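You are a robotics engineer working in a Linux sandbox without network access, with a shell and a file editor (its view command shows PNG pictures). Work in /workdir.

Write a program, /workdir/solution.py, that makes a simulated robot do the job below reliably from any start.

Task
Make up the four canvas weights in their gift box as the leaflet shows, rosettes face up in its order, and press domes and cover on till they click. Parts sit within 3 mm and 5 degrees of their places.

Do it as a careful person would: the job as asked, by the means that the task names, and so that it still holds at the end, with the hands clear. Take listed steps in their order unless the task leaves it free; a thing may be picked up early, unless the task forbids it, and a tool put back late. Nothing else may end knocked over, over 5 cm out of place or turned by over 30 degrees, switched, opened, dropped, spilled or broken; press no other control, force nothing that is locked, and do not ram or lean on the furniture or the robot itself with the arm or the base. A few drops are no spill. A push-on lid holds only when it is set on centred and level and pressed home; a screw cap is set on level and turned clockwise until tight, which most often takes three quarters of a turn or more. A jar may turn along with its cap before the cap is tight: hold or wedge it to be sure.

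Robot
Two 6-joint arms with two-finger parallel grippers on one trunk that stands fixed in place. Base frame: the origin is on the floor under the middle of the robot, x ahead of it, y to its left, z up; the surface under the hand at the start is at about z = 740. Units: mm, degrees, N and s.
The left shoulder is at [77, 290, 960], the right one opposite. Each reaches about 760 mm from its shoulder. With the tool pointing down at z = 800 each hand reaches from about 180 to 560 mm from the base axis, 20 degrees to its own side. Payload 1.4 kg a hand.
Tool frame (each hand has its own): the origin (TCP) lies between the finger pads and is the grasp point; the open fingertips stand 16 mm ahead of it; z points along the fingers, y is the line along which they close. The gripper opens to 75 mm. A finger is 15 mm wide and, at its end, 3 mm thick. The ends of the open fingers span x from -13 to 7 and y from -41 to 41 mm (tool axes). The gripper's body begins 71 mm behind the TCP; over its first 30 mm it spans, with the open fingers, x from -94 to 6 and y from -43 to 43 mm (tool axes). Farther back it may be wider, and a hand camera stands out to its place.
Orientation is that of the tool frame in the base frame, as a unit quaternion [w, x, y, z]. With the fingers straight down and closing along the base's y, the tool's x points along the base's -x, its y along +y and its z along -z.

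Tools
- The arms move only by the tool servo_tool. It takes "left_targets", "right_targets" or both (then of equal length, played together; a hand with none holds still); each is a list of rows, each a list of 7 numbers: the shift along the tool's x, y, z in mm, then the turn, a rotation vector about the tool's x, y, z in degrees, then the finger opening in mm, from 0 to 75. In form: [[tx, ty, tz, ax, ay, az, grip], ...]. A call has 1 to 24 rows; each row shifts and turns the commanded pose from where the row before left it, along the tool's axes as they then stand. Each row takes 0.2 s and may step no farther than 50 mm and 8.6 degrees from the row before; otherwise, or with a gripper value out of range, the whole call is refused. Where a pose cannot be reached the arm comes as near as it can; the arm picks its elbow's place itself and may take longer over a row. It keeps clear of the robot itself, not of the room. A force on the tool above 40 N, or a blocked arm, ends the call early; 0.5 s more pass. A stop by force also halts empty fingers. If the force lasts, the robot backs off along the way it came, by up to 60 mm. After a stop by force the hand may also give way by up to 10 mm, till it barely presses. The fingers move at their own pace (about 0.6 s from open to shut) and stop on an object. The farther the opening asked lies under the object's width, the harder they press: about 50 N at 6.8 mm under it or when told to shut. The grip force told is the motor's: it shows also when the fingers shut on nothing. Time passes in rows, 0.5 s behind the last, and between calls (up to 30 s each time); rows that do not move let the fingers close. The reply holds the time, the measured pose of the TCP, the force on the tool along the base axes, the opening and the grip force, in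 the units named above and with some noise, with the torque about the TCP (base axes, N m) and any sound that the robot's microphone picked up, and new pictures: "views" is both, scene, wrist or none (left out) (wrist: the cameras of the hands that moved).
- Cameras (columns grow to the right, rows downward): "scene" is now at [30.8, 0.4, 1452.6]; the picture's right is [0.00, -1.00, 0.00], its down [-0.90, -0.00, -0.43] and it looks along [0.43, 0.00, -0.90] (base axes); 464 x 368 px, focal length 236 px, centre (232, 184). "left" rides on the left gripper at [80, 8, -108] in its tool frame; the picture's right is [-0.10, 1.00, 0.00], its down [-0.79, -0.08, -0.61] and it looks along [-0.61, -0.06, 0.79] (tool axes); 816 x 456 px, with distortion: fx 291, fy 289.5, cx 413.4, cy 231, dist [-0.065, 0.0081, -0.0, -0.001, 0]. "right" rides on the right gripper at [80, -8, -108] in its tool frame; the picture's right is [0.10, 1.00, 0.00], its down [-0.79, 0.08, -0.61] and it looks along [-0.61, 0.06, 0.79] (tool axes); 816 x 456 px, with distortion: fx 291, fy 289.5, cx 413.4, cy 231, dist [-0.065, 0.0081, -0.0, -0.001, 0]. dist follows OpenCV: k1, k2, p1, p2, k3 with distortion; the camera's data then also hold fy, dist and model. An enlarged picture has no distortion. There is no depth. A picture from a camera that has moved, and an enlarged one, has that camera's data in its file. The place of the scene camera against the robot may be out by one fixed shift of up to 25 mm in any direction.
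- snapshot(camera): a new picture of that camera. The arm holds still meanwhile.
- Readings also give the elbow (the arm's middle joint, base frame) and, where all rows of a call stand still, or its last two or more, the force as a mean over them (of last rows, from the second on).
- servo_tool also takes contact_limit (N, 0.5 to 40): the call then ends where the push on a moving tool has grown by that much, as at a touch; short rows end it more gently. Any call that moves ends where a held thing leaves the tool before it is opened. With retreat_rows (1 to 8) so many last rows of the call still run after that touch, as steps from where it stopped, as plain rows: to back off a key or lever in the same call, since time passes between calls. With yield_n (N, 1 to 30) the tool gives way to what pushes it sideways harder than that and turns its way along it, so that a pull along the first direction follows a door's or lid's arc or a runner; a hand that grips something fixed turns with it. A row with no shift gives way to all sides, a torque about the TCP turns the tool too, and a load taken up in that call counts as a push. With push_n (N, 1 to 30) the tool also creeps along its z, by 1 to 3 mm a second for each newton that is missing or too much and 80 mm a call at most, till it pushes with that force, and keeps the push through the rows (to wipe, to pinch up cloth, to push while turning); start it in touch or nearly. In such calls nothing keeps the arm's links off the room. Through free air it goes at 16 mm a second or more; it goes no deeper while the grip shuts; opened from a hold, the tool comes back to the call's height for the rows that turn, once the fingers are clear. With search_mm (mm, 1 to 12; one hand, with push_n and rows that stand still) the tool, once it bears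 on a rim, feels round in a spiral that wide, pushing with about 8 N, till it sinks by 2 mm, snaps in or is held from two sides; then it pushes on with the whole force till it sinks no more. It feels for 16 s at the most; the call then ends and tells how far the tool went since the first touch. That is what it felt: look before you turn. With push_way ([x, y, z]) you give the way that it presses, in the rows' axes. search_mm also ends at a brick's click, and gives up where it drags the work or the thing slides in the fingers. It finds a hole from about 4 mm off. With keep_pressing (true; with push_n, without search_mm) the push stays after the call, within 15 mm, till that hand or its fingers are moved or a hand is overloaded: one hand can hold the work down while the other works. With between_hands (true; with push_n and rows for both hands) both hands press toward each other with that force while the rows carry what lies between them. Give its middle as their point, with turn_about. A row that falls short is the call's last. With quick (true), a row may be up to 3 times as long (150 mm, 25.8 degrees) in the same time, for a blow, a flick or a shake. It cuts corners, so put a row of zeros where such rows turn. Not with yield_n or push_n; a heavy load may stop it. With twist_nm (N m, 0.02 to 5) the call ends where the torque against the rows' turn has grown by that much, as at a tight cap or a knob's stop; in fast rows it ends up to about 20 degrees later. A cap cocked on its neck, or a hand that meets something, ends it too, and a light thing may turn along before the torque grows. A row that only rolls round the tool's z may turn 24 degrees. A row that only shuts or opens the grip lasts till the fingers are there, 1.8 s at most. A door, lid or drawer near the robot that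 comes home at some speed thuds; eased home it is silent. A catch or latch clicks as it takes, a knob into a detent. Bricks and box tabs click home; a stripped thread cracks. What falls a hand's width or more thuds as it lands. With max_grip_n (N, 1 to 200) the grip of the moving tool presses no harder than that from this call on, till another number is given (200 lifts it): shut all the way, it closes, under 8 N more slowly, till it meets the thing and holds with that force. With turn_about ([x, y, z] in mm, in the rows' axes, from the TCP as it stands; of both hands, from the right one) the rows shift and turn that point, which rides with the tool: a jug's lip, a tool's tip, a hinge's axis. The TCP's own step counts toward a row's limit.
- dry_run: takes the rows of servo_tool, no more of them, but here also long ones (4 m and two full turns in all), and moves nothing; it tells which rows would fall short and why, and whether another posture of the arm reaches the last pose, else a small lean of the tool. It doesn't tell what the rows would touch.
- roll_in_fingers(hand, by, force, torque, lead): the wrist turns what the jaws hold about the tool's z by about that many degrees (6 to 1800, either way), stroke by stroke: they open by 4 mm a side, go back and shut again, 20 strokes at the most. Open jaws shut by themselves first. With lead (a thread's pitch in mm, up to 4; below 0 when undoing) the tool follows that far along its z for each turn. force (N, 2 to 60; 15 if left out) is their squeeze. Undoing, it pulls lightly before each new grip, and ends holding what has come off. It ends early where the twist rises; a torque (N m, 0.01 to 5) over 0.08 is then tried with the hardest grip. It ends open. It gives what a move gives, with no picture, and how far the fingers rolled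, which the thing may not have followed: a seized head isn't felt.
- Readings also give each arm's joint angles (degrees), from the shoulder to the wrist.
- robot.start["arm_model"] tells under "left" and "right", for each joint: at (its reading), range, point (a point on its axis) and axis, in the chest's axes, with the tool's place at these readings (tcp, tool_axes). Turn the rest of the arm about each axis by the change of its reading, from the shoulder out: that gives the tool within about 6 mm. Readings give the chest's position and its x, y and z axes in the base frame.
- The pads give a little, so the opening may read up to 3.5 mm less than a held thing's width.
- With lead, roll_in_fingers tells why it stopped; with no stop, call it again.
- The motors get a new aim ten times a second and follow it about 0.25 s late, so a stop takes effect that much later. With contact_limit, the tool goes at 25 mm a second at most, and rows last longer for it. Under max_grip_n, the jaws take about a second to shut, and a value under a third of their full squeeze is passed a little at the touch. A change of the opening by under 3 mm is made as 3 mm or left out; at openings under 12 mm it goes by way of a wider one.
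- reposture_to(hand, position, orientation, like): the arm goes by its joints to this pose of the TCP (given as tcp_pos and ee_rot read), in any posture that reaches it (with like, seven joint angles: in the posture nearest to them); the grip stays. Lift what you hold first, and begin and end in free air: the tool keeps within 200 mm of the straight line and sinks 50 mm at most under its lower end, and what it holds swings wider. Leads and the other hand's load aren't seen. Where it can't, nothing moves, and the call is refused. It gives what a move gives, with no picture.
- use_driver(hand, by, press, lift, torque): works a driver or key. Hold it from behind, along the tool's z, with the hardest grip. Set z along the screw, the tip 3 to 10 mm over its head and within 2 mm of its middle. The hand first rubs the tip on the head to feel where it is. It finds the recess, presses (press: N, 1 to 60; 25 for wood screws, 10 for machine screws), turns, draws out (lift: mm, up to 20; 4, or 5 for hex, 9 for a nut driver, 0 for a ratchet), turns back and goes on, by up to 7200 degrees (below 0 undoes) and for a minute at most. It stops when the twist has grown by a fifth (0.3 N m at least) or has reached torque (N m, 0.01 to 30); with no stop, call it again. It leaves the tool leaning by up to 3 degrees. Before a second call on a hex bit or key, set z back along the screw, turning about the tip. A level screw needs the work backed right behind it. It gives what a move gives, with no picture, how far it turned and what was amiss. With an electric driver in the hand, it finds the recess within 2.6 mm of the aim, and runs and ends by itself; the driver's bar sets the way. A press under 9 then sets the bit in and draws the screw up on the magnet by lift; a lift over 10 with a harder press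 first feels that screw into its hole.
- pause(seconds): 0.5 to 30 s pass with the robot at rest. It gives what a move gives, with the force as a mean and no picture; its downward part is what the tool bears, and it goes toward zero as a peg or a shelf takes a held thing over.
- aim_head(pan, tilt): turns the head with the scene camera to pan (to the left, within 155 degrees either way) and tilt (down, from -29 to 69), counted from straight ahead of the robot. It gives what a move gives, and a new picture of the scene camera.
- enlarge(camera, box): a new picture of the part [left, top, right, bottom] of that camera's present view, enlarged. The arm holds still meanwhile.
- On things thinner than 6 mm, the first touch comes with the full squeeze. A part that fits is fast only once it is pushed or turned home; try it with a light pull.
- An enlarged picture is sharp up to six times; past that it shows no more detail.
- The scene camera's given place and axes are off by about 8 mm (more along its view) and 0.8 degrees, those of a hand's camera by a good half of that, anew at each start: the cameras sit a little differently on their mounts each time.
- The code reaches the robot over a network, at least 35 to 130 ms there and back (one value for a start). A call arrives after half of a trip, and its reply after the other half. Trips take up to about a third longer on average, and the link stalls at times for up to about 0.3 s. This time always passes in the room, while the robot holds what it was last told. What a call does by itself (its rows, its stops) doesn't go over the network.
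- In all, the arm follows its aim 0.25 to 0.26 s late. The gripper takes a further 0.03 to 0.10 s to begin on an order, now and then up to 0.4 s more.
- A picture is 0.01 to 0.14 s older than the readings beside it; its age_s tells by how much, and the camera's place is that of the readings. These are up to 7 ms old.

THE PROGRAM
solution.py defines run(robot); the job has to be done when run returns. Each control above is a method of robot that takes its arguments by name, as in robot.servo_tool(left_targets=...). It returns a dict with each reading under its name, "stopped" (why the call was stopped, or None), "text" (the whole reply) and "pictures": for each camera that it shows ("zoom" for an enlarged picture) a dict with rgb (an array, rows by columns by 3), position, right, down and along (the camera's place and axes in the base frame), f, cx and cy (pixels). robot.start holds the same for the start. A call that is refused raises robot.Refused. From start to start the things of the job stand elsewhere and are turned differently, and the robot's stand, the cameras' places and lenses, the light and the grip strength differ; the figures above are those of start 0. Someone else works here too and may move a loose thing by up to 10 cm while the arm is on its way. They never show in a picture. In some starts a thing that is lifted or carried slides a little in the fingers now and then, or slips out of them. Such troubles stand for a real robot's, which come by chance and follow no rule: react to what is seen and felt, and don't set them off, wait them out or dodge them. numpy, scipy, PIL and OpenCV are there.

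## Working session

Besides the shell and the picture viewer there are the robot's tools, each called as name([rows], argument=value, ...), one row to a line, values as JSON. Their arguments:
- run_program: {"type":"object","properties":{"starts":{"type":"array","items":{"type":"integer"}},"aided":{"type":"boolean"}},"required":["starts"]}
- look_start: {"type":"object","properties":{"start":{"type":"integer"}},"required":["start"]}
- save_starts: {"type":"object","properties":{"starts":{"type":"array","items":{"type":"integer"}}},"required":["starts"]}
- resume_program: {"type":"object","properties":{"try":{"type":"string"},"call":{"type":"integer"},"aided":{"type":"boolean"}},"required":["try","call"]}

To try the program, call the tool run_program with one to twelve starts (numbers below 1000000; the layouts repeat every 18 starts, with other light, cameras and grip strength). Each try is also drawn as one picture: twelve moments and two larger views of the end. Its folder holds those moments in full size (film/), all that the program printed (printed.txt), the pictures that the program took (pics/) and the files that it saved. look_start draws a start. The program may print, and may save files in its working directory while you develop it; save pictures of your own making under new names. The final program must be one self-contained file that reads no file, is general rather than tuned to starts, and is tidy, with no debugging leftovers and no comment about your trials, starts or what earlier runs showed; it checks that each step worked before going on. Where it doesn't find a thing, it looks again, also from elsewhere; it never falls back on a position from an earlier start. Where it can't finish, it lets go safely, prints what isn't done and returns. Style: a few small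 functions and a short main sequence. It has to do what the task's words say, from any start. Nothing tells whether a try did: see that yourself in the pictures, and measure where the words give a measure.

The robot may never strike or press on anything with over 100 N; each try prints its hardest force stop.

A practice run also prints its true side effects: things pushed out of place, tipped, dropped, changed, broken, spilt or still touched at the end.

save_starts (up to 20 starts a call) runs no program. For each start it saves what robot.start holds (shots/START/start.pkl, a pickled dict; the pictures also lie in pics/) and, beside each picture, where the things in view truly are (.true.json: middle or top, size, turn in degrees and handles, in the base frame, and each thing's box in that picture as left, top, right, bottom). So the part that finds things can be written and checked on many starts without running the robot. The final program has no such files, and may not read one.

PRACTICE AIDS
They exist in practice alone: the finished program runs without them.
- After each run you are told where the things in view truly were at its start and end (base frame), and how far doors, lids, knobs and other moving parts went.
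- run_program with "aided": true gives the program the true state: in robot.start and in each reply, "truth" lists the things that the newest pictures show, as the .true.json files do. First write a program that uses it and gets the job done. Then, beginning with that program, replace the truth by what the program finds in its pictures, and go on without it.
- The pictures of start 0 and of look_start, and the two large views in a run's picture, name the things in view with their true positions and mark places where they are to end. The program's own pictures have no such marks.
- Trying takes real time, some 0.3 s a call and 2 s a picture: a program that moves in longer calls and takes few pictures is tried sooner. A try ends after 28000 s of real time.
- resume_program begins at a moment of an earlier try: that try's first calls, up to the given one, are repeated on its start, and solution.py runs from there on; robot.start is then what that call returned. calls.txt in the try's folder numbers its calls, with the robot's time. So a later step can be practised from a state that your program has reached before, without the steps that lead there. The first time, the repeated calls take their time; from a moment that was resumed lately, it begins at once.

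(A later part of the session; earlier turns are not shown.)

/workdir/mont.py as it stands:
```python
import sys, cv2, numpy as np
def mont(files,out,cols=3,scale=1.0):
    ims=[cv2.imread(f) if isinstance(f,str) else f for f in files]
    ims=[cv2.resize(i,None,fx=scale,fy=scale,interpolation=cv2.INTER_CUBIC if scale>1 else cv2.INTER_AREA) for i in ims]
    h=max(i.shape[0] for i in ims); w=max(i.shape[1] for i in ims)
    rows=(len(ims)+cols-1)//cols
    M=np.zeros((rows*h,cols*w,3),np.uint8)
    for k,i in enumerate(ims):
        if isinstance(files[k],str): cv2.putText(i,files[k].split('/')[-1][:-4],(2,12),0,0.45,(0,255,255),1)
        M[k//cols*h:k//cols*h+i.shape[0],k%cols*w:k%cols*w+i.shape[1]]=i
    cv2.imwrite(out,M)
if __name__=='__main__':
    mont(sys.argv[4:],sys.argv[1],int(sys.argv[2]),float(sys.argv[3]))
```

```bash
cd /workdir && cat src/g_job.py src/h_load.py src/i_round.py
```

```text
# ---------------------------------------------------------------- getting ready

def box_on_chart(chart, shape, before=np.eye(4)):
    """The box's pose on a chart of the head camera, the same way round as before."""
    box = find_box(chart)
    if box is None:
        raise Trouble("the box is not in sight")
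    box = box @ pose(turn=UP * 180 * (box[:3, 0] @ before[:3, 0] < 0))
    box = align(chart, shape, box @ variations((24, 24, 30, 0, 0, 2), (1.5, 1.5, 10, 1, 1, 1)), step=2)
    return fit(chart, shape, box, (10, 10, 15, 0.5, 0.5, 2), reaches=(3, 2, 2, 2))[0]


def box_by_dots(view, box, order):
    """The box's pose from its coloured dots, in a view that may be some degrees out."""
    chart = Map([view], box[:2, 3] - 190, box[:2, 3] + 190)
    dots, pixels = [], []
    for colour, x in zip(order, POCKETS):
        for _, T in chart.peaks(chart.share(colour, 0, 12, 10) * (chart.share("navy", 17, 26, 12) > 0.4), 0.55, 10)[:1]:
            dots.append((x, 0, 10))
            pixels.append(view.project(T[:3, 3]))
    if len(dots) < 3:
        return None

    def misses(x):
        return np.r_[(view.project(apply(box @ pose(x[:3], x[3:]), dots)) - pixels).ravel() / 3, x / (15, 15, 15, 2.5, 2.5, 2.5)]
    x = least_squares(misses, np.zeros(6), loss="soft_l1").x
    return box @ pose(x[:3], x[3:])


def lookout(arm, table, point, roll, tilt):
    """A pose well above the table from which the hand's camera faces the point, or None."""
    azimuth = azimuth_of(point - arm.pivots[0]) + roll
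    for distance in (230, 280, 330):
        T = hand_pose((0, 0, 0), azimuth, tilt)
        T[:3, 3] = point + 35 * heading(azimuth) - apply(T, CAMERA + distance * np.array([-0.61, 0, 0.79]))
        T[2, 3] = max(T[2, 3], TABLE + 75)
        if arm.strain(T) < 6 and table.clearance(apply(T, hand_points(75))) > 30:
            return T
    return None


def calibrate(arm, table, order, trust):
    """Looks at the box from several sides to learn the errors of the arm's readings."""
    sights, fingers = [], False
    for roll, tilt in ((0, 10), (45, 0), (25, 25), (-25, 25), (-45, 0), (0, -10), (20, 5), (-20, 5)):
        goal = lookout(arm, table, table.box[:3, 3], roll, tilt)
        if goal is None or fingers and len(sights) > 5:
            continue
        arm.travel(goal, TABLE + 75)
        fingers = fingers or arm.find_fingers()
        view = arm.look(apply(table.box, list(product((-160, 160), (-70, 70), (0, 16)))))
        arm.white = view.table_colour() if arm.white is None else arm.white
        box = box_by_dots(view, table.box, order) if fingers else None
        if box is None:
            continue
        box = align(view, BOX, box @ variations((3, 3, 9, 4, 0, 0), (1.5, 1.5, 1.5, 2, 1, 1)), step=1.5)
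        box, support = fit(view, BOX, box, (20, 20, 20, 4, 4, 4), reaches=(3, 2, 1.5, 1, 0.7, 0.5))
        note(sup=support); show(view, [(BOX, box)], "cal")  #D
        if support > 0.6:
            sights.append((arm.q, inv(arm.tip) @ box))
            table.box = arm.calibrate(sights, table.box, trust)
    note(arm.side, off=arm.offsets, stand=twist(arm.stand), mount=twist(arm.mount), end=True)  #D
    return len(sights) > 2


class Job:
    def __init__(self, robot):
        self.arms = [Arm(robot, side) for side in ("left", "right")]
        self.table = Table(robot)
        self.order = self.load = self.heard = None

    def use(self, arm):
        """Takes every other arm out of the way."""
        for other in self.arms:
            if other is not arm:
                other.park()
        return arm

    def get_ready(self):
        """Finds the box, reads its order of colours, calibrates the arms and maps the table."""
        table = self.table
        self.use(None)
        chart = table.head_chart(table.head_pictures())
        seen = box_on_chart(chart, BOX)
        for _ in range(4):
            self.order = [max(COLOURS, key=lambda colour: chart.tinted(colour, apply(seen, circle(7, 10, x)[:, :3]))) for x in POCKETS]
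            note(self.order, seen[:3, 3], end=True)  #D
            table.box = level(seen, TABLE)
            table.find_leaflet(chart)
            arms = sorted(self.arms, key=lambda arm: norm(arm.pivots[0, :2] - seen[:2, 3]))
            done = all(calibrate(self.use(arm), table, self.order, trust) for arm, trust in zip(arms, (30, 0.5)))
            self.use(None)
            pictures = table.head_pictures()
            chart = table.head_chart(pictures)
            before, seen = seen, box_on_chart(chart, BOX, seen)
            if done and norm(apply(seen, BOX.points) - apply(before, BOX.points), axis=1).max() < 3:
                table.correction = level(table.box) @ inv(level(seen))
                return self.map_table(table.head_chart(pictures))
        raise Trouble("the hands' cameras do not make out the box")

    def map_table(self, chart):
        table = self.table
        table.chart = chart
        table.find_leaflet(chart)
        table.loose = table.find_parts(chart)
        table.cover = table.find_cover(chart)
        note("map", " ".join("%s%d,%d" % (p.name[:2], *p.T[:2, 3]) for p in table.loose), end=True)  #D

    def survey(self):
        """Maps the table anew with the arms out of the way."""
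        table = self.table
        self.use(None)
        chart = table.head_chart(table.head_pictures())
        seen = box_on_chart(chart, table.assembly(), table.box)
        note(BOX=(seen - table.box)[:3, 3])  #D
        if norm(apply(seen, BOX.points) - apply(table.box, BOX.points), axis=1).max() > 5:
            table.box = level(seen, TABLE)
        self.map_table(chart)

    def recover(self, trouble):
        """Frees the hand, unless it still carries something, and takes stock."""
        note("TROUBLE", trouble, end=True)  #D
        if self.load and not self.load.in_fingers():
            self.load = None
        for arm in self.arms:
            arm.shunned.append(arm.tip)
            if arm.opening == 0 and not (self.load and self.load.arm is arm):
                arm.grip(min(75, arm.width + 10))
        self.survey()

    def persist(self, what, step, *details):
        """Repeats a step until it reports that its part is home."""
        trouble, self.heard = None, self.snaps()
        for _ in range(12):
            try:
                if trouble:
                    self.recover(trouble)
                    trouble = None
                if step(self, *details):
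                    return
            except (Trouble, self.table.robot.Refused) as error:
                trouble = error
        raise Trouble(f"{what} does not get into its place" + (f" ({trouble})" if trouble else ""))

    def snaps(self):
        return sum(arm.snaps for arm in self.arms)

    def let_go(self):
        arm, self.load = self.load.arm, None
        arm.grip(min(75, arm.width + 10))
        arm.rise(25)


# ---------------------------------------------------------------- holding and pressing

class Load:
    """A round part between the fingers; held is its pose in the frame of the fingertips."""

    def __init__(self, arm, part):
        self.arm, self.part, self.tries = arm, part, 0
        T = inv(arm.tip) @ part.T
        self.held = pose(T[:3, 3] * (1, 0, 1), (0, np.degrees(np.arctan2(T[0, 2], T[2, 2])), 0))

    @property
    def T(self):
        return self.arm.tip @ self.held

    @property
    def tilt(self):
        """The tilt of the hand at which the part is level."""
        return np.degrees(np.arctan2(self.held[2, 0], -self.held[2, 2]))

    def hand(self, T):
        """The pose of the fingertips that puts the part at T."""
        return T @ inv(self.held)

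    def overhang(self):
        """How far the fingertips reach below the part's foot."""
        return -apply(inv(self.held), [(-6, 0, 0), (6, 0, 0)])[:, 2].min()

    def shapes(self):
        return [(self.part.kind.shape, self.T)]

    def in_fingers(self):
        return abs(self.arm.width + 1 - 2 * self.part.kind.radius) < 3.5

    def check(self):
        if not self.in_fingers():
            raise Trouble(f"the {self.part.name} part is not in the fingers")

    def measure(self, view=None):
        """Measures how the part sits between the fingers."""
        self.check()
        shape = self.part.kind.shape
        view = view or self.arm.look(around(self.T[:3, 3], 40, 10, 25))
        best = (self.T, 0.0)
        for reach in ((0, 0, 0, 0, 0, 0), (3, 0, 4, 0, 6, 0), (14, 0, 14, 0, 42, 0)):
            if best[1] < (0.8 if reach[0] < 5 else 0.55):
                T = align(view, shape, self.T @ variations(reach, (1, 1, 1, 1, 3, 1)))
                best = max(best, fit(view, shape, T, (2, 0.4, 2, 0.4, 3, 0.01)), key=lambda found: found[1])
        note(held=twist(inv(self.T) @ best[0])[[0, 1, 2, 4]], sup=best[1])  #D
        if best[1] < 0.4:
            show(view, [(shape, best[0])], "lost")  #D
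            raise Trouble(f"the {self.part.name} part cannot be made out in the fingers")
        self.held = inv(self.arm.tip) @ best[0]


def touch(arm, goal):
    """Sets the fingertips lightly on something."""
    arm.grip(12)
    arm.settle(raised(goal, 6), (1.5, 2.5))
    arm.lean_on([raised(goal, 3), goal, goal], 4)


def rub(arm, goal, way):
    """Slides what lies under the fingertips along this way."""
    touch(arm, goal)
    arm.lean_on([pose(way * share) @ goal for share in (0.3, 0.6, 0.9, 1.2, 1.4, 1.4)], 4)
    note("rub", way, arm.tip[:3, 3] - goal[:3, 3], arm.force, end=True)  #D
    arm.rise(20)


def press_home(arm, goal):
    """Presses on a part harder and harder until it clicks."""
    snaps = arm.snaps
    touch(arm, goal)
    for force in range(8, 33, 3):
        if arm.snaps == snaps:
            arm.lean_on([goal] * 3, force)
            note(force, arm.force[2])  #D
    note(arm.tip[:3, 3] - goal[:3, 3], end=True)  #D
    arm.lean_on([goal] * 2, 2)
    arm.glide(raised(goal, 25), step=8)
    return arm.snaps > snaps


# ---------------------------------------------------------------- shells, slugs, discs and domes

def install(job, name, pocket):
    """One go at getting a round part into its place. True once it is seen to sit there."""
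    table = job.table
    if not job.load and table.missing(name):
        if confirm(job, name, pocket):
            table.placed.append(Part(name, table.seat(name, pocket)))
            return True
        if table.missing(name):
            job.survey()
    if not job.load:
        fetch(job, name, pocket)
    deliver(job, pocket)


def fetch(job, name, pocket):
    """Picks up a part of this name: one that has gone astray on the box, else the one that lies toward the pocket."""
    table, goal = job.table, job.table.over_seat(name, pocket)
    parts = sorted((part for part in table.loose if part.name == name), key=lambda part: part.T[1, 3])
    parts = [part for part in parts if table.on_box(part.T[:3, 3])] or parts
    if not parts:
        raise Trouble(f"no {name} part is in sight")
    rank = sum(table.over_seat(name, x)[1] < goal[1] for x in POCKETS if x > pocket)
    part = parts[min(rank, len(parts) - 1)]
    plan = table.plan(job.arms, part, goal, relay=15)
    note("==", name, pocket, plan.arm and plan.arm.side, plan.cost, plan.tilt, int(plan.azimuth), end=True)  #D
    if plan.arm is None:
        raise Trouble(f"the {name} part is out of reach")
    pick(job, plan, part)


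def locate(table, arm, part, reach):
    """Measures a loose part that lies within reach of where it is thought to be."""
    shape, others = part.kind.shape, [(table.assembly(), table.box)]
    view = arm.look(around(part.T[:3, 3], part.kind.radius + reach + 8))
    T = align(view, shape, part.T @ variations((reach, reach, min(reach, 4), 0, 0, 0), 1), others)
    lean = 3 if part.askew() else 0.3
    T, support = fit(view, shape, T, (3, 3, 1.5, lean, lean, 0.01), others)
    looks = likeness(view, part.name, T)
    note(loc=(T - part.T)[:3, 3], z=T[2, 3] - TABLE, sup=support, looks=looks); show(view, [(shape, T)], part.name, others)  #D
    if support + 0.2 * looks < 0.65:
        raise Trouble(f"the {part.name} part is not where it was")
    part.T = T if part.askew() else level(T)


def pick(job, plan, part):
    """Grips a part and lifts it."""
    table, arm, kind = job.table, job.use(plan.arm), part.kind

    def hand(height):
        return hand_pose(part.T[:3, 3] + UP * height, plan.azimuth, plan.tilt)
    on_box = table.on_box(part.T[:3, 3])
    floor = table.box[2, 3] + kind.floor if on_box else TABLE
    grip = max(kind.grip, floor + 0.5 + 5.5 * np.sin(np.radians(abs(plan.tilt))) - part.T[2, 3])
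    arm.opening = table.opening(kind, part.T[:3, 3])
    arm.travel(hand(kind.height + 20), CARRY)
    locate(table, arm, part, 5 if on_box else 18)
    arm.settle(hand(kind.height + 6), (3, 3))
    for _ in range(3):
        arm.settle(hand(grip), (1.5, kind.leeway))
        locate(table, arm, part, 3)
        miss = (arm.tip - hand(grip))[:3, 3]
        if norm(miss[:2]) < 2.5 and abs(miss[2]) < kind.leeway + 0.4:
            break
    if norm(miss[:2]) > 4 or abs(miss[2]) > kind.leeway + 1.2:
        raise Trouble(f"the fingers do not get round the {part.name} part")
    arm.grip(0, GRIP)
    note(miss=miss, after=(arm.tip - hand(grip))[:3, 3], w=arm.width, end=True)  #D
    load = Load(arm, part)
    load.check()
    job.load = load
    table.loose.remove(part)
    arm.glide(raised(hand(grip), 15), step=5)
    load.measure()


def deliver(job, pocket):
    """Lets the carried part into its seat, or sets it down where it can be gripped better."""
    load, table = job.load, job.table
    part, arm = load.part, job.use(load.arm)
    plan = table.grip_at(arm, load.tilt, part.kind, pose(table.over_seat(part.name, pocket)))
    load.tries += 1
    if plan.cost > 15 or load.tries > 2 or load.overhang() > 4:
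        return set_down(job, table.over_seat(part.name, pocket))

    def place(height):
        """The pose of the part in which neither it nor the fingertips come nearer than height to what is below them."""
        spare = max(0, part.kind.floor + load.overhang() - part.kind.seat - part.kind.rim)
        return pose(table.over_seat(part.name, pocket) + UP * (height + spare), UP * plan.azimuth)
    arm.travel(load.hand(place(18)), CARRY)
    for attempt in range(8):
        view = arm.look(around(place(0)[:3, 3], 50, 15, 25))
        load.measure(view)
        table.track_box(view, load.shapes())
        table.track_shell(view, pocket, load.shapes())
        miss = (load.T - place(1.8))[:3, 3]
        note(miss=miss, end=True); show(view, load.shapes() + [(table.assembly(), table.box)], "lower")  #D
        if norm(miss[:2]) < 0.8 + 0.1 * attempt and miss[2] < 1.5:
            return job.let_go()
        if not arm.settle(load.hand(place(1.8)), (0.7, 1.0), [load.held[:3, 3]]):
            note("BLOCKED")  #D
            arm.rise(7)
    raise Trouble(f"the {part.name} part does not come to rest over its seat")


def set_down(job, goal=None):
    """Puts the carried part on a bare place from which it can be brought to goal."""
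    load, table, options = job.load, job.table, []
    tilt = np.clip(load.tilt, min(TILTS), max(TILTS))
    for spot in table.free_spots():
        plan = table.grip_at(load.arm, tilt, load.part.kind, pose(spot))
        if plan.cost < np.inf:
            onward = 0 if goal is None else table.plan(job.arms, Part(load.part.name, pose(spot)), goal).cost
            options.append((plan.cost + min(onward, 50), *spot, plan.azimuth))
        if options and (min(options)[0] < 2 or len(options) > 10):
            break
    if not options:
        raise Trouble(f"there is no room to set the {load.part.name} part down")
    _, *spot, azimuth = min(options)
    note("== down", np.array(spot), min(options)[0], end=True)  #D
    hand = hand_pose(spot, azimuth, tilt)
    hand[:3, 3] += spot - (hand @ load.held)[:3, 3]
    lowest = apply(hand, [*apply(load.held, load.part.kind.shape.points), (-6, 0, 0), (6, 0, 0)])[:, 2].min()
    hand = raised(hand, TABLE + 1 - lowest)
    load.arm.travel(raised(hand, 12), CARRY)
    load.arm.settle(hand, (3, 1.2))
    load.check()
    table.loose.append(Part(load.part.name, pose(spot)))
    job.let_go()


def confirm(job, name, pocket):
    """Sees to it that a part lying at its seat sits home in it. False if there is none, or if it has to be gripped anew."""
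    table, kind = job.table, KINDS[name]
    plan = table.access(job.arms, Part(name, pose(table.over_seat(name, pocket))))
    arm = job.use(plan.arm)

    def hand(T, height=0):
        return hand_pose(apply(T, UP * kind.height) + UP * height, plan.azimuth, plan.tilt)
    for attempt in range(3):
        arm.opening = 75
        above = hand(table.box @ table.seat(name, pocket), 24)
        arm.travel(above, above[2, 3] if norm(arm.tip[:2, 3] - above[:2, 3]) < 20 else CARRY)
        T = inspect(table, arm, name, pocket)
        if T is None:
            return False
        seat = table.box @ table.seat(name, pocket)
        astray = inv(seat) @ T
        if norm(astray[:2, 3]) < 2.5 and astray[2, 3] < kind.proud and lean_of(astray) < 4.5:
            if name != "dome" or job.snaps() > job.heard or press_home(arm, hand(T)):
                return True
        elif attempt < 2 and norm(astray[:2, 3]) < 6:
            way = heading(azimuth_of((seat - T)[:3, 3]))
            rub(arm, pose(-19 * way * (name == "shell")) @ hand(T), way * (3 + norm(astray[:2, 3])))
        else:
            break
    table.loose.append(Part(name, T))
    return False


def inspect(table, arm, name, pocket):
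    """The pose of the part that lies in or by this seat, or None."""
    view = arm.look(around(table.over_seat(name, pocket), 50, 15, 25))
    table.track_box(view, [(KINDS[name].shape, table.box @ table.seat(name, pocket))])
    return part_at_seat(view, name, table.box @ table.seat(name, pocket), [(table.assembly(), table.box)])


def part_at_seat(view, name, seat, others):
    shape, rim = KINDS[name].shape, KINDS[name].rim
    best = (0.0, None)
    for reach, step, doubt in (((0,) * 6, 1, 0), ((8, 8, 0.6 * rim, 12, 12, 0), (1, 1, 0.2 * rim, 6, 6, 1), 0.07),
                               ((18, 18, 6, 32, 32, 0), (1.5, 1.5, 2, 8, 8, 1), 0.14)):
        if best[0] > 1.7 - 2 * doubt:
            break
        T = align(view, shape, raised(seat, 0.75 * rim * (doubt > 0)) @ variations(reach, step), others, np.min(step))
        if doubt:
            T = align(view, shape, T @ variations((2, 2, 2, 6, 6, 0), (0.7, 0.7, 1, 2, 2, 1)), others, 0.7)
        T, support = fit(view, shape, T, (2, 2, 2, 4, 4, 0.01), others)
        looks = likeness(view, name, T)
        note("RES", twist(inv(seat) @ T)[:5], support, looks)  #D
        if support + looks - doubt > best[0] and support > 0.45 and looks > 0.5:
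            best = (support + looks - doubt, T)
    note(end=True); show(view, [(shape, seat if best[1] is None else best[1]), others[0]], "res")  #D
    return best[1]


def likeness(view, name, T):
    """How much of a part's own colour the view shows where the part would be; a slug is known by what it hides."""
    tint, radius, z = {"shell": ("purple", 17, 20), "slug": ("purple", 13, 12), "dome": ("gold", 23.5, 10.5)}.get(name, (name, 17.3, 4))
    points = apply(T, circle(radius, z)[:, :3])
    if name == "dome":
        points = points[np.argsort(norm(points - view.T[:3, 3], axis=1))[:30]]
    return abs((name == "slug") - view.tinted(tint, points))
```

```bash
cd /workdir && cat xdev.py exp21.py lg.sh dv.py; ls
```

```text
import pickle
np.set_printoptions(precision=1,suppress=True,linewidth=200)
NSAVE=[0];DEV={};LINE=[];LOG=open('log.txt','a') if __name__!='dv' else None
TRACE=open('trace.txt','a') if LOG else None
def fmt(v):
    if isinstance(v,np.ndarray): return '['+' '.join('%.1f'%x for x in v.ravel())+']'
    if isinstance(v,(float,np.floating)): return '%.2f'%v
    return str(v)[:150]
def note(*a,end=False,**k):
    LINE.extend([fmt(x) for x in a]+['%s=%s'%(n,fmt(v)) for n,v in k.items()])
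    if end:
        if LOG: LOG.write('%d| '%NSAVE[0]+' '.join(LINE)+'\n');LOG.flush()
        else: print(' '.join(LINE))
        LINE.clear()
def show(view,items,name,others=()):
    im=cv2.cvtColor(view.image.clip(0,255).astype(np.uint8),cv2.COLOR_RGB2BGR);NSAVE[0]+=1
    if not LOG: return
    pickle.dump(dict(view={k:v for k,v in view.__dict__.items() if k not in('image','free')},rgb=cv2.imencode('.jpg',im,[1,96])[1],free=cv2.imencode('.png',view.free.astype(np.uint8))[1],T=[T for _,T in items],others=[T for _,T in others]),open('v%03d_%s.pkl'%(NSAVE[0],name),'wb'))
    for k,(shape,T) in enumerate(items):
        _,u,_=outline(view,shape,T,[o for j,o in enumerate(items) if j!=k]+list(others))
        for q in u: cv2.circle(im,(int(q[0]*16),int(q[1]*16)),10,[(0,255,0),(0,255,255),(255,255,0)][k%3],-1,cv2.LINE_AA,4)
    cv2.imwrite('v%03d_%s.jpg'%(NSAVE[0],name),im)
def loadview(f):
    d=pickle.load(open(f,'rb'));v=View.__new__(View);v.__dict__.update(d['view']);v.image=cv2.imdecode(d['rgb'],1)[...,::-1].astype(np.float32);v.free=cv2.imdecode(d['free'],0).astype(np.float32);return v,d['T'],d['others']
def extra(r): return {q[:25]:v for q,v in r.items() if not q.startswith(('left_','right_','chest','head','arm_model')) and 'joints allow' not in q and q not in('text','truth','pictures','time') and v is not None}
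class Counted:
    def __init__(s,robot,n=0): s.r=robot;s.n=n;s.start=robot.start;s.Refused=robot.Refused
    def __getattr__(s,k):
        def f(**a):
            s.n+=1;r=getattr(s.r,k)(**a)
            for h in ('left','right'):
                if a.get('hand')==h: a[h+'_targets']=[[-1]*7]
                if h+'_targets' in a: TRACE.write('%d v%d %s rows%d g%.0f %s F%s w%.1f gf%.0f q%s %s\n'%(s.n,NSAVE[0],h[0],len(a[h+'_targets']),a[h+'_targets'][-1][6],r[h+'_tcp_pos'],r[h+'_force'],r[h+'_grip_width'],r[h+'_gripper_force'],r[h+'_joint angles'],extra(r) or ''));TRACE.flush()
            return r
        return f
def checkpoint(job,label=''):
    t=job.table;n=t.robot.n
    d=dict(n=n,arms=[{k:v for k,v in a.__dict__.items() if k not in('robot','reply')} for a in job.arms],order=job.order,head=t.head.__dict__,
      table={k:v for k,v in t.__dict__.items() if k not in('robot','head','chart','loose','placed')},loose=[(p.name,p.T) for p in t.loose],placed=[(p.name,p.T) for p in t.placed])
    pickle.dump(d,open('ck%04d_%s.pkl'%(n,label),'wb'))
def restore(robot,f):
    d=pickle.load(open(f,'rb'));robot=Counted(robot,d['n']);job=Job.__new__(Job);job.arms=[];job.order=d['order'];job.robot=robot;job.load=None
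    for s in d['arms']: a=Arm.__new__(Arm);a.__dict__.update(s);a.robot=robot;a.snaps=0;a.shunned=[];a.reply=robot.start;job.arms.append(a)
    t=job.table=Table.__new__(Table);t.__dict__.update(d['table']);t.robot=robot;t.head=View.__new__(View);t.head.__dict__.update(d['head']);t.chart=None
    t.loose=[Part(*p) for p in d['loose']];t.placed=[Part(*p) for p in d['placed']];return job
import glob
KINDS['cover']=Kind(COVER,30,COVER_SIZE[2],0,0,8,8,2,.33)
def cover_grip(way, along, tilt, side):
    lean = np.radians(side)
    reach = 30 * abs(np.sin(lean)) + 18 - 0.45 * abs(side)
    middle = -np.tan(lean) * (reach + 30 * abs(np.sin(lean))) / 2
    return pose(UP * COVER_SIZE[2], UP * way) @ pose((along, 0, 0), (side, 0, 0)) @ pose((0, middle, -reach), (0, 180 - tilt, 0))
def awk(g): return abs(g[1])/15+abs(g[2])/10+(abs(g[3])/7)**2
G=sorted(product((0,180),(0,-20,20,-40,40),(0,10,-10,20,-20,30),(0,7,-7,14,-14,20,-20)),key=awk)
def plan_cover(tb,arms,G):
    best=(np.inf,)
    for g in G:
        if awk(g)>best[0]: break
        for arm in arms:
            H=cover_grip(*g);c1=tb.cost(arm,tb.cover@H,75,['cover'])
            if c1+awk(g)<best[0]:
                c2,w=min((arm.strain(tb.box@pose(UP*8,UP*w)@H)+arm.strain(tb.box@pose(UP*60,UP*w)@H),w) for w in(0,180))
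                if c1+c2+awk(g)<best[0]: best=(c1+c2+awk(g),arm,g,w)
    return best
CORN=np.array(list(product((-125,125),(-38,38),(-8,41))))
def loc(tb,arm,reach):
    v=arm.look(apply(tb.cover,CORN))
    T=align(v,COVER,tb.cover@variations((reach,reach,3,0,0,reach/3),(1,1,1,1,1,.5)))
    T,s=fit(v,COVER,T,(3,3,2,.5,.3,1))
    note(loc=twist(inv(tb.cover)@T),s=s,end=True);show(v,[(COVER,T)],'cover');tb.cover=T
def run(robot):
    job=Job(Counted(robot));tb=job.table;job.get_ready();checkpoint(job,'ready')
    for stage in ('shell','slug','disc','dome'):
        for k,x in enumerate(POCKETS): job.install(job.order[k] if stage=='disc' else stage,x)
        checkpoint(job,stage)
    job.survey();checkpoint(job,'round')
    def head():
        v=View(tb.robot.enlarge(camera='scene',box=tb.head.frame(apply(inv(tb.correction)@tb.box,list(product((-135,135),(-45,45),(0,90))))))['pictures']['zoom'],tb.correction)
        show(v,[(COVER,arm.tip@held),(BOX,tb.box)],'head')
    c,arm,g,w=plan_cover(tb,job.arms,G);note(c,arm.side,g,w,end=True);H=cover_grip(*g)
    job.use(arm);arm.opening=75
    arm.travel(tb.cover@H@pose((0,0,-50)),TABLE+75);loc(tb,arm,12)
    arm.settle(tb.cover@H@pose((0,0,-30)),(1.5,3));loc(tb,arm,3)
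    arm.settle(tb.cover@H,(1.5,2));loc(tb,arm,3)
    note(miss=twist(inv(tb.cover@H)@arm.tip))
    arm.grip(0,20);note(w=arm.width,end=True)
    held=inv(arm.tip)@tb.cover
    def meas(box=False):
        nonlocal held
        v=arm.look(apply(arm.tip@held,CORN));T0=arm.tip@held
        T,s=fit(v,COVER,T0,(2,2,2,3,2,1),reaches=(2,1.5,1,.7,.5))
        if s<.7:
            A=align(v,COVER,T0@variations((3,3,3,6,3,1),(1,1,1,2,.5,.5)));A,s2=fit(v,COVER,A,(2,2,2,3,2,1))
            if s2>s: T,s=A,s2
        note(held=twist(inv(T0)@T),s=s);held=inv(arm.tip)@T
        if box:
            tb.track_box(v);note(rel=twist(inv(tb.box@pose(UP*8,UP*w))@T))
        note(end=True);show(v,[(COVER,T)]+[(BOX,tb.box)]*box,'held')
    meas();arm.rise(15);meas();arm.rise(45);meas()
    def hand(z,off=(0,0,0)): return tb.box@pose(UP*8,UP*w)@pose((off[0],off[1],z),UP*off[2])@inv(held)
    def pts(): return apply(held,[(-110,0,0),(110,0,0)])
    arm.glide(hand(52));meas(True);head()
    arm.settle(hand(44),(1.5,2),pts());meas(True);head()
    arm.settle(hand(25),(1.5,2),pts());meas(True);head()
    for k in range(2): note(arm.settle(hand(12),(.6,1),pts()));meas(True);head()
    note(arm.settle(hand(2),(.6,1),pts()));meas(True);head()
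    arm.grip(75);T=arm.tip@held;arm.glide(arm.tip@pose((0,0,-45)),step=8);held=inv(arm.tip)@T;meas(True);head()
    note(press_home(arm,hand_pose(apply(tb.box,(0,0,49)),azimuth_of(-arm.tip[:3,0]),g[2],g[3])),end=True);held=inv(arm.tip)@T;head()
    job.use(None);held=inv(arm.tip)@T;head()
#!/bin/bash
# brief log: plans and troubles only
grep -oE "^[0-9]+\||== .*|TROUBLE.*|BLOCKED|rub \[[^]]*\]|heard=[a-z]*|map .*|BOX=\[[^]]*\]|stopped=.*" runs/$1/log.txt | tr '\n' ' ' | sed -E 's/([0-9]+\| )+([0-9]+\|)/\n\2/g' | cut -c1-${2:-200}
echo
import glob,json,pickle,sys,time
exec(''.join(open(f).read() for f in sorted(glob.glob('/workdir/src/*.py')))+open('/workdir/xdev.py').read())
from mont import mont
def loadpic(png):
    d=json.load(open(png[:-4]+'.json'));d['rgb']=cv2.imread(png)[...,::-1].copy();return d
def true_things(s): 
    out={}
    for c in ('scene','left','right'):
        for t in json.load(open('/workdir/shots/%d/pics/000_%s.true.json'%(s%18,c)))['things']: out[tuple(t['centre'])]=t
    return list(out.values())
build.sh
dv.py
exp1.py
exp10.py
exp11.py
exp12.py
exp13.py
exp14.py
exp15.py
exp16.py
exp17.py
exp18.py
exp19.py
exp2.py
exp20.py
exp21.py
exp3.py
exp4.py
exp5.py
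exp6.py
exp7.py
exp8.py
exp9.py
kin.py
lg.sh
lib0.py
m_box.py
m_c.py
m_cal.py
m_cal2.py
m_cov.py
m_cplan.py
m_det.py
m_dome.py
m_dome2.py
m_false.py
m_fin.py
m_fing.py
m_fr.py
m_ins.py
m_o.py
m_ov.py
m_plan.py
m_r2.py
m_raw.py
m_reach.py
m_round.py
m_servo.py
m_servo2.py
m_z.py
mont.py
pics
runs
shots
solution.py
src
start0
tmp
vis0.py
xdev.py
```

```bash
cd /workdir && ls runs | tail -12; for d in runs/031*; do echo $d; cut -c1-220 $d/log.txt | tail -22; done; cat m_cplan.py | head -40
```

```text
023_start15
024_start15
025_start15
026_start15
027_start15
028_start15
029_start15
030_start15
031_start15
032_start15
032_start19
032_start30
runs/031_start15
19| F=[-0.9 0.5 13.8] held=[-0.9 -0.2 0.3 -0.6 0.2 0.0] s=0.59 box=0.63 moved=[-0.4 0.2 -0.4] rel=[2.7 4.0 7.9 0.6 -0.6 -1.0]
20| held=[-0.9 -0.3 -0.3 -0.0 -0.1 0.1] s=0.57 box=0.67 moved=[3.1 1.7 2.6] rel=[0.8 3.6 11.9 0.5 -0.5 0.0]
21| == (1.5, 0, 0) True held=[-0.0 0.3 -0.0 -0.2 0.0 -0.1] s=0.53 box=0.65 moved=[-0.6 -0.0 -0.3] rel=[1.7 -0.7 12.9 -0.7 -0.8 0.0]
22| True held=[0.7 -0.1 -0.1 0.1 0.0 0.0] s=0.53 box=0.65 moved=[-0.3 -0.4 -0.3] rel=[2.3 -0.5 13.1 -0.7 -0.8 -0.0]
23| F=[-3.3 1.6 7.7] held=[-0.6 0.1 0.1 -0.3 0.3 -0.1] s=0.57 box=0.61 moved=[-0.5 0.2 -1.9] rel=[2.6 4.1 7.8 0.3 -0.6 -0.2]
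24| F=[-1.2 0.7 10.8] held=[-0.3 -0.3 0.0 -0.1 -0.0 0.0] s=0.57 box=0.61 moved=[-0.3 0.1 -0.5] rel=[2.4 4.1 7.8 0.3 -0.6 -0.2]
25| held=[-0.3 0.0 0.2 0.2 0.1 0.1] s=0.58 box=0.63 moved=[1.2 0.1 2.4] rel=[3.9 4.7 7.9 0.9 -0.1 0.3]
26| == (0, 0, 0.7) True held=[-0.8 -0.2 -0.4 -0.6 0.2 -0.1] s=0.55 box=0.70 moved=[-1.3 -0.9 -0.6] rel=[0.7 -2.0 13.2 -0.7 0.3 0.8]
27| True held=[-2.1 -0.8 -1.7 -3.1 1.2 0.5] s=0.55 box=0.69 moved=[0.0 -0.2 0.4] rel=[-3.1 -2.0 11.6 -3.6 1.7 1.3]
28| F=[-4.5 2.7 7.1] held=[-1.7 0.0 -0.4 -0.8 0.9 -0.2] s=0.62 box=0.62 moved=[0.1 1.1 -1.2] rel=[0.4 5.1 4.7 0.0 0.1 0.6]
29| F=[-3.5 1.8 10.0] held=[-0.7 -0.5 -0.5 -0.1 0.3 0.1] s=0.68 box=0.66 moved=[0.1 0.3 -0.8] rel=[-0.3 5.1 4.8 0.6 0.1 0.6]
30| held=[0.1 0.6 -0.1 -0.1 -0.1 -0.1] s=0.63 box=0.78 moved=[1.5 0.4 2.4] rel=[2.6 1.3 10.5 0.5 -0.3 -0.1]
31| == (-3, 0, 0) True held=[0.1 -0.2 0.3 0.0 0.1 0.1] s=0.67 box=0.78 moved=[-0.4 -0.8 -0.4] rel=[-1.6 -1.3 13.5 0.2 1.0 0.3]
32| True held=[-0.2 0.4 0.2 -0.0 -0.1 -0.1] s=0.61 box=0.76 moved=[-0.1 0.6 0.3] rel=[-5.5 -3.5 13.0 -0.2 1.9 0.0]
33| F=[0.5 -1.2 2.0] held=[-1.0 -0.8 0.7 2.6 3.1 0.2] s=0.56 box=0.77 moved=[-1.4 -0.7 -1.3] rel=[-0.2 1.8 1.3 3.5 2.6 -0.1]
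34| F=[3.4 -0.7 10.1] held=[-1.9 -0.8 -0.5 -4.1 0.4 0.9] s=0.53 box=0.69 moved=[-1.3 -0.6 0.3] rel=[-1.8 0.8 -0.7 -2.1 1.4 0.9]
35| held=[-4.3 1.2 -2.6 -0.3 -1.0 -0.7] s=0.70 box=0.75 moved=[-0.6 3.6 0.1] rel=[-6.2 1.7 10.9 0.3 -1.1 -0.3]
36| == (0, -3, 0) True held=[-0.0 -0.4 -0.1 0.2 -0.1 0.0] s=0.71 box=0.83 moved=[-0.0 -0.4 0.9] rel=[-0.2 -3.5 11.7 0.4 0.0 -0.0]
37| True held=[-0.0 0.1 0.1 0.0 -0.0 -0.0] s=0.73 box=0.81 moved=[-0.2 -0.0 0.1] rel=[-0.2 -3.5 11.7 0.3 0.0 -0.0]
38| F=[-0.1 0.2 5.6] held=[-1.4 0.4 0.4 0.1 0.6 -0.2] s=0.66 box=0.65 moved=[-1.5 -0.9 -1.1] rel=[0.5 -0.3 3.4 0.9 0.3 -0.3]
39| F=[0.2 1.0 9.0] held=[-1.1 -0.0 -0.3 -0.0 -0.1 -0.0] s=0.66 box=0.66 moved=[-0.7 -0.3 -0.6] rel=[-0.3 -0.3 3.2 0.8 0.2 -0.3]
40| held=[0.5 0.1 0.5 0.5 0.1 -0.0] s=0.69 box=0.70 moved=[1.1 0.1 1.4] rel=[3.3 5.4 7.5 1.5 -0.5 0.0]
from dv import *
class R: start=pickle.load(open('shots/15/start.pkl','rb'))
arms=[Arm(R,'left'),Arm(R,'right')]
def cover_grip(way, along, tilt, side):
    lean = np.radians(side)
    reach = 30 * abs(np.sin(lean)) + 18 - 0.45 * abs(side)
    middle = -np.tan(lean) * (reach + 30 * abs(np.sin(lean))) / 2
    return pose(UP * COVER_SIZE[2], UP * way) @ pose((along, 0, 0), (side, 0, 0)) @ pose((0, middle, -reach), (0, 180 - tilt, 0))
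def awk(g): return abs(g[1])/15+abs(g[2])/10+(abs(g[3])/7)**2
G=sorted(product((0,180),(0,-20,20,-40,40),(0,10,-10,20,-20,30),(0,7,-7,14,-14,20,-20)),key=awk)
try: L=pickle.load(open('tmp/lay.pkl','rb'))
except Exception:
  L={}
  for s in (18,19,20,21,22,27,29,30,32,35):
    V=[View(loadpic(f)) for f in sorted(glob.glob('runs/017_start%d/pics/*zoom.png'%s))]
    tb=Table.__new__(Table);tb.placed=[];c=Map(V,(150,-550),(790,550));B=box_on_chart(c,BOX)
    t=[t for t in true_things(s) if 'box' in t['name']][0];tb.box=pose([*t['centre'][:2],TABLE],UP*t['yaw'])
    corr=pose(tb.box[:3,3]-B[:3,3]);V=[View(loadpic(f),corr) for f in sorted(glob.glob('runs/017_start%d/pics/*zoom.png'%s))];c=Map(V,(150,-550),(790,550))
    tb.find_leaflet(c);n=len(tb.find_parts(c));tb.cover=tb.find_cover(c);L[s]=(tb.box,tb.cover,tb.leaflet);print(s,n,[ '%.2f'%p[0] for p in c.peaks(find_round(c,'dome'),.1)[:5]])
  pickle.dump(L,open('tmp/lay.pkl','wb'))
for s,(b,c,l) in L.items():
    tb=Table.__new__(Table);tb.placed=[];tb.loose=[];tb.box,tb.cover,tb.leaflet=b,c,l;t0=time.time()
    best=(np.inf,)
    for g in G:
        if awk(g)>best[0]: break
        for arm in arms:
            H=cover_grip(*g);c1=tb.cost(arm,c@H,75,['cover'])
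            if c1+awk(g)<best[0]:
                c2=min(arm.strain(b@pose(UP*8,UP*w)@H)+arm.strain(b@pose(UP*60,UP*w)@H) for w in(0,180))
                best=min(best,(c1+c2+awk(g),c1,c2,arm.side,g))
    print(s,'box',b[:2,3],'%.0f'%azimuth_of(b[:3,0]),'cover',c[:2,3],'%.0f'%azimuth_of(c[:3,0]),[fmt(x) for x in best],'%.0fs'%(time.time()-t0))
```

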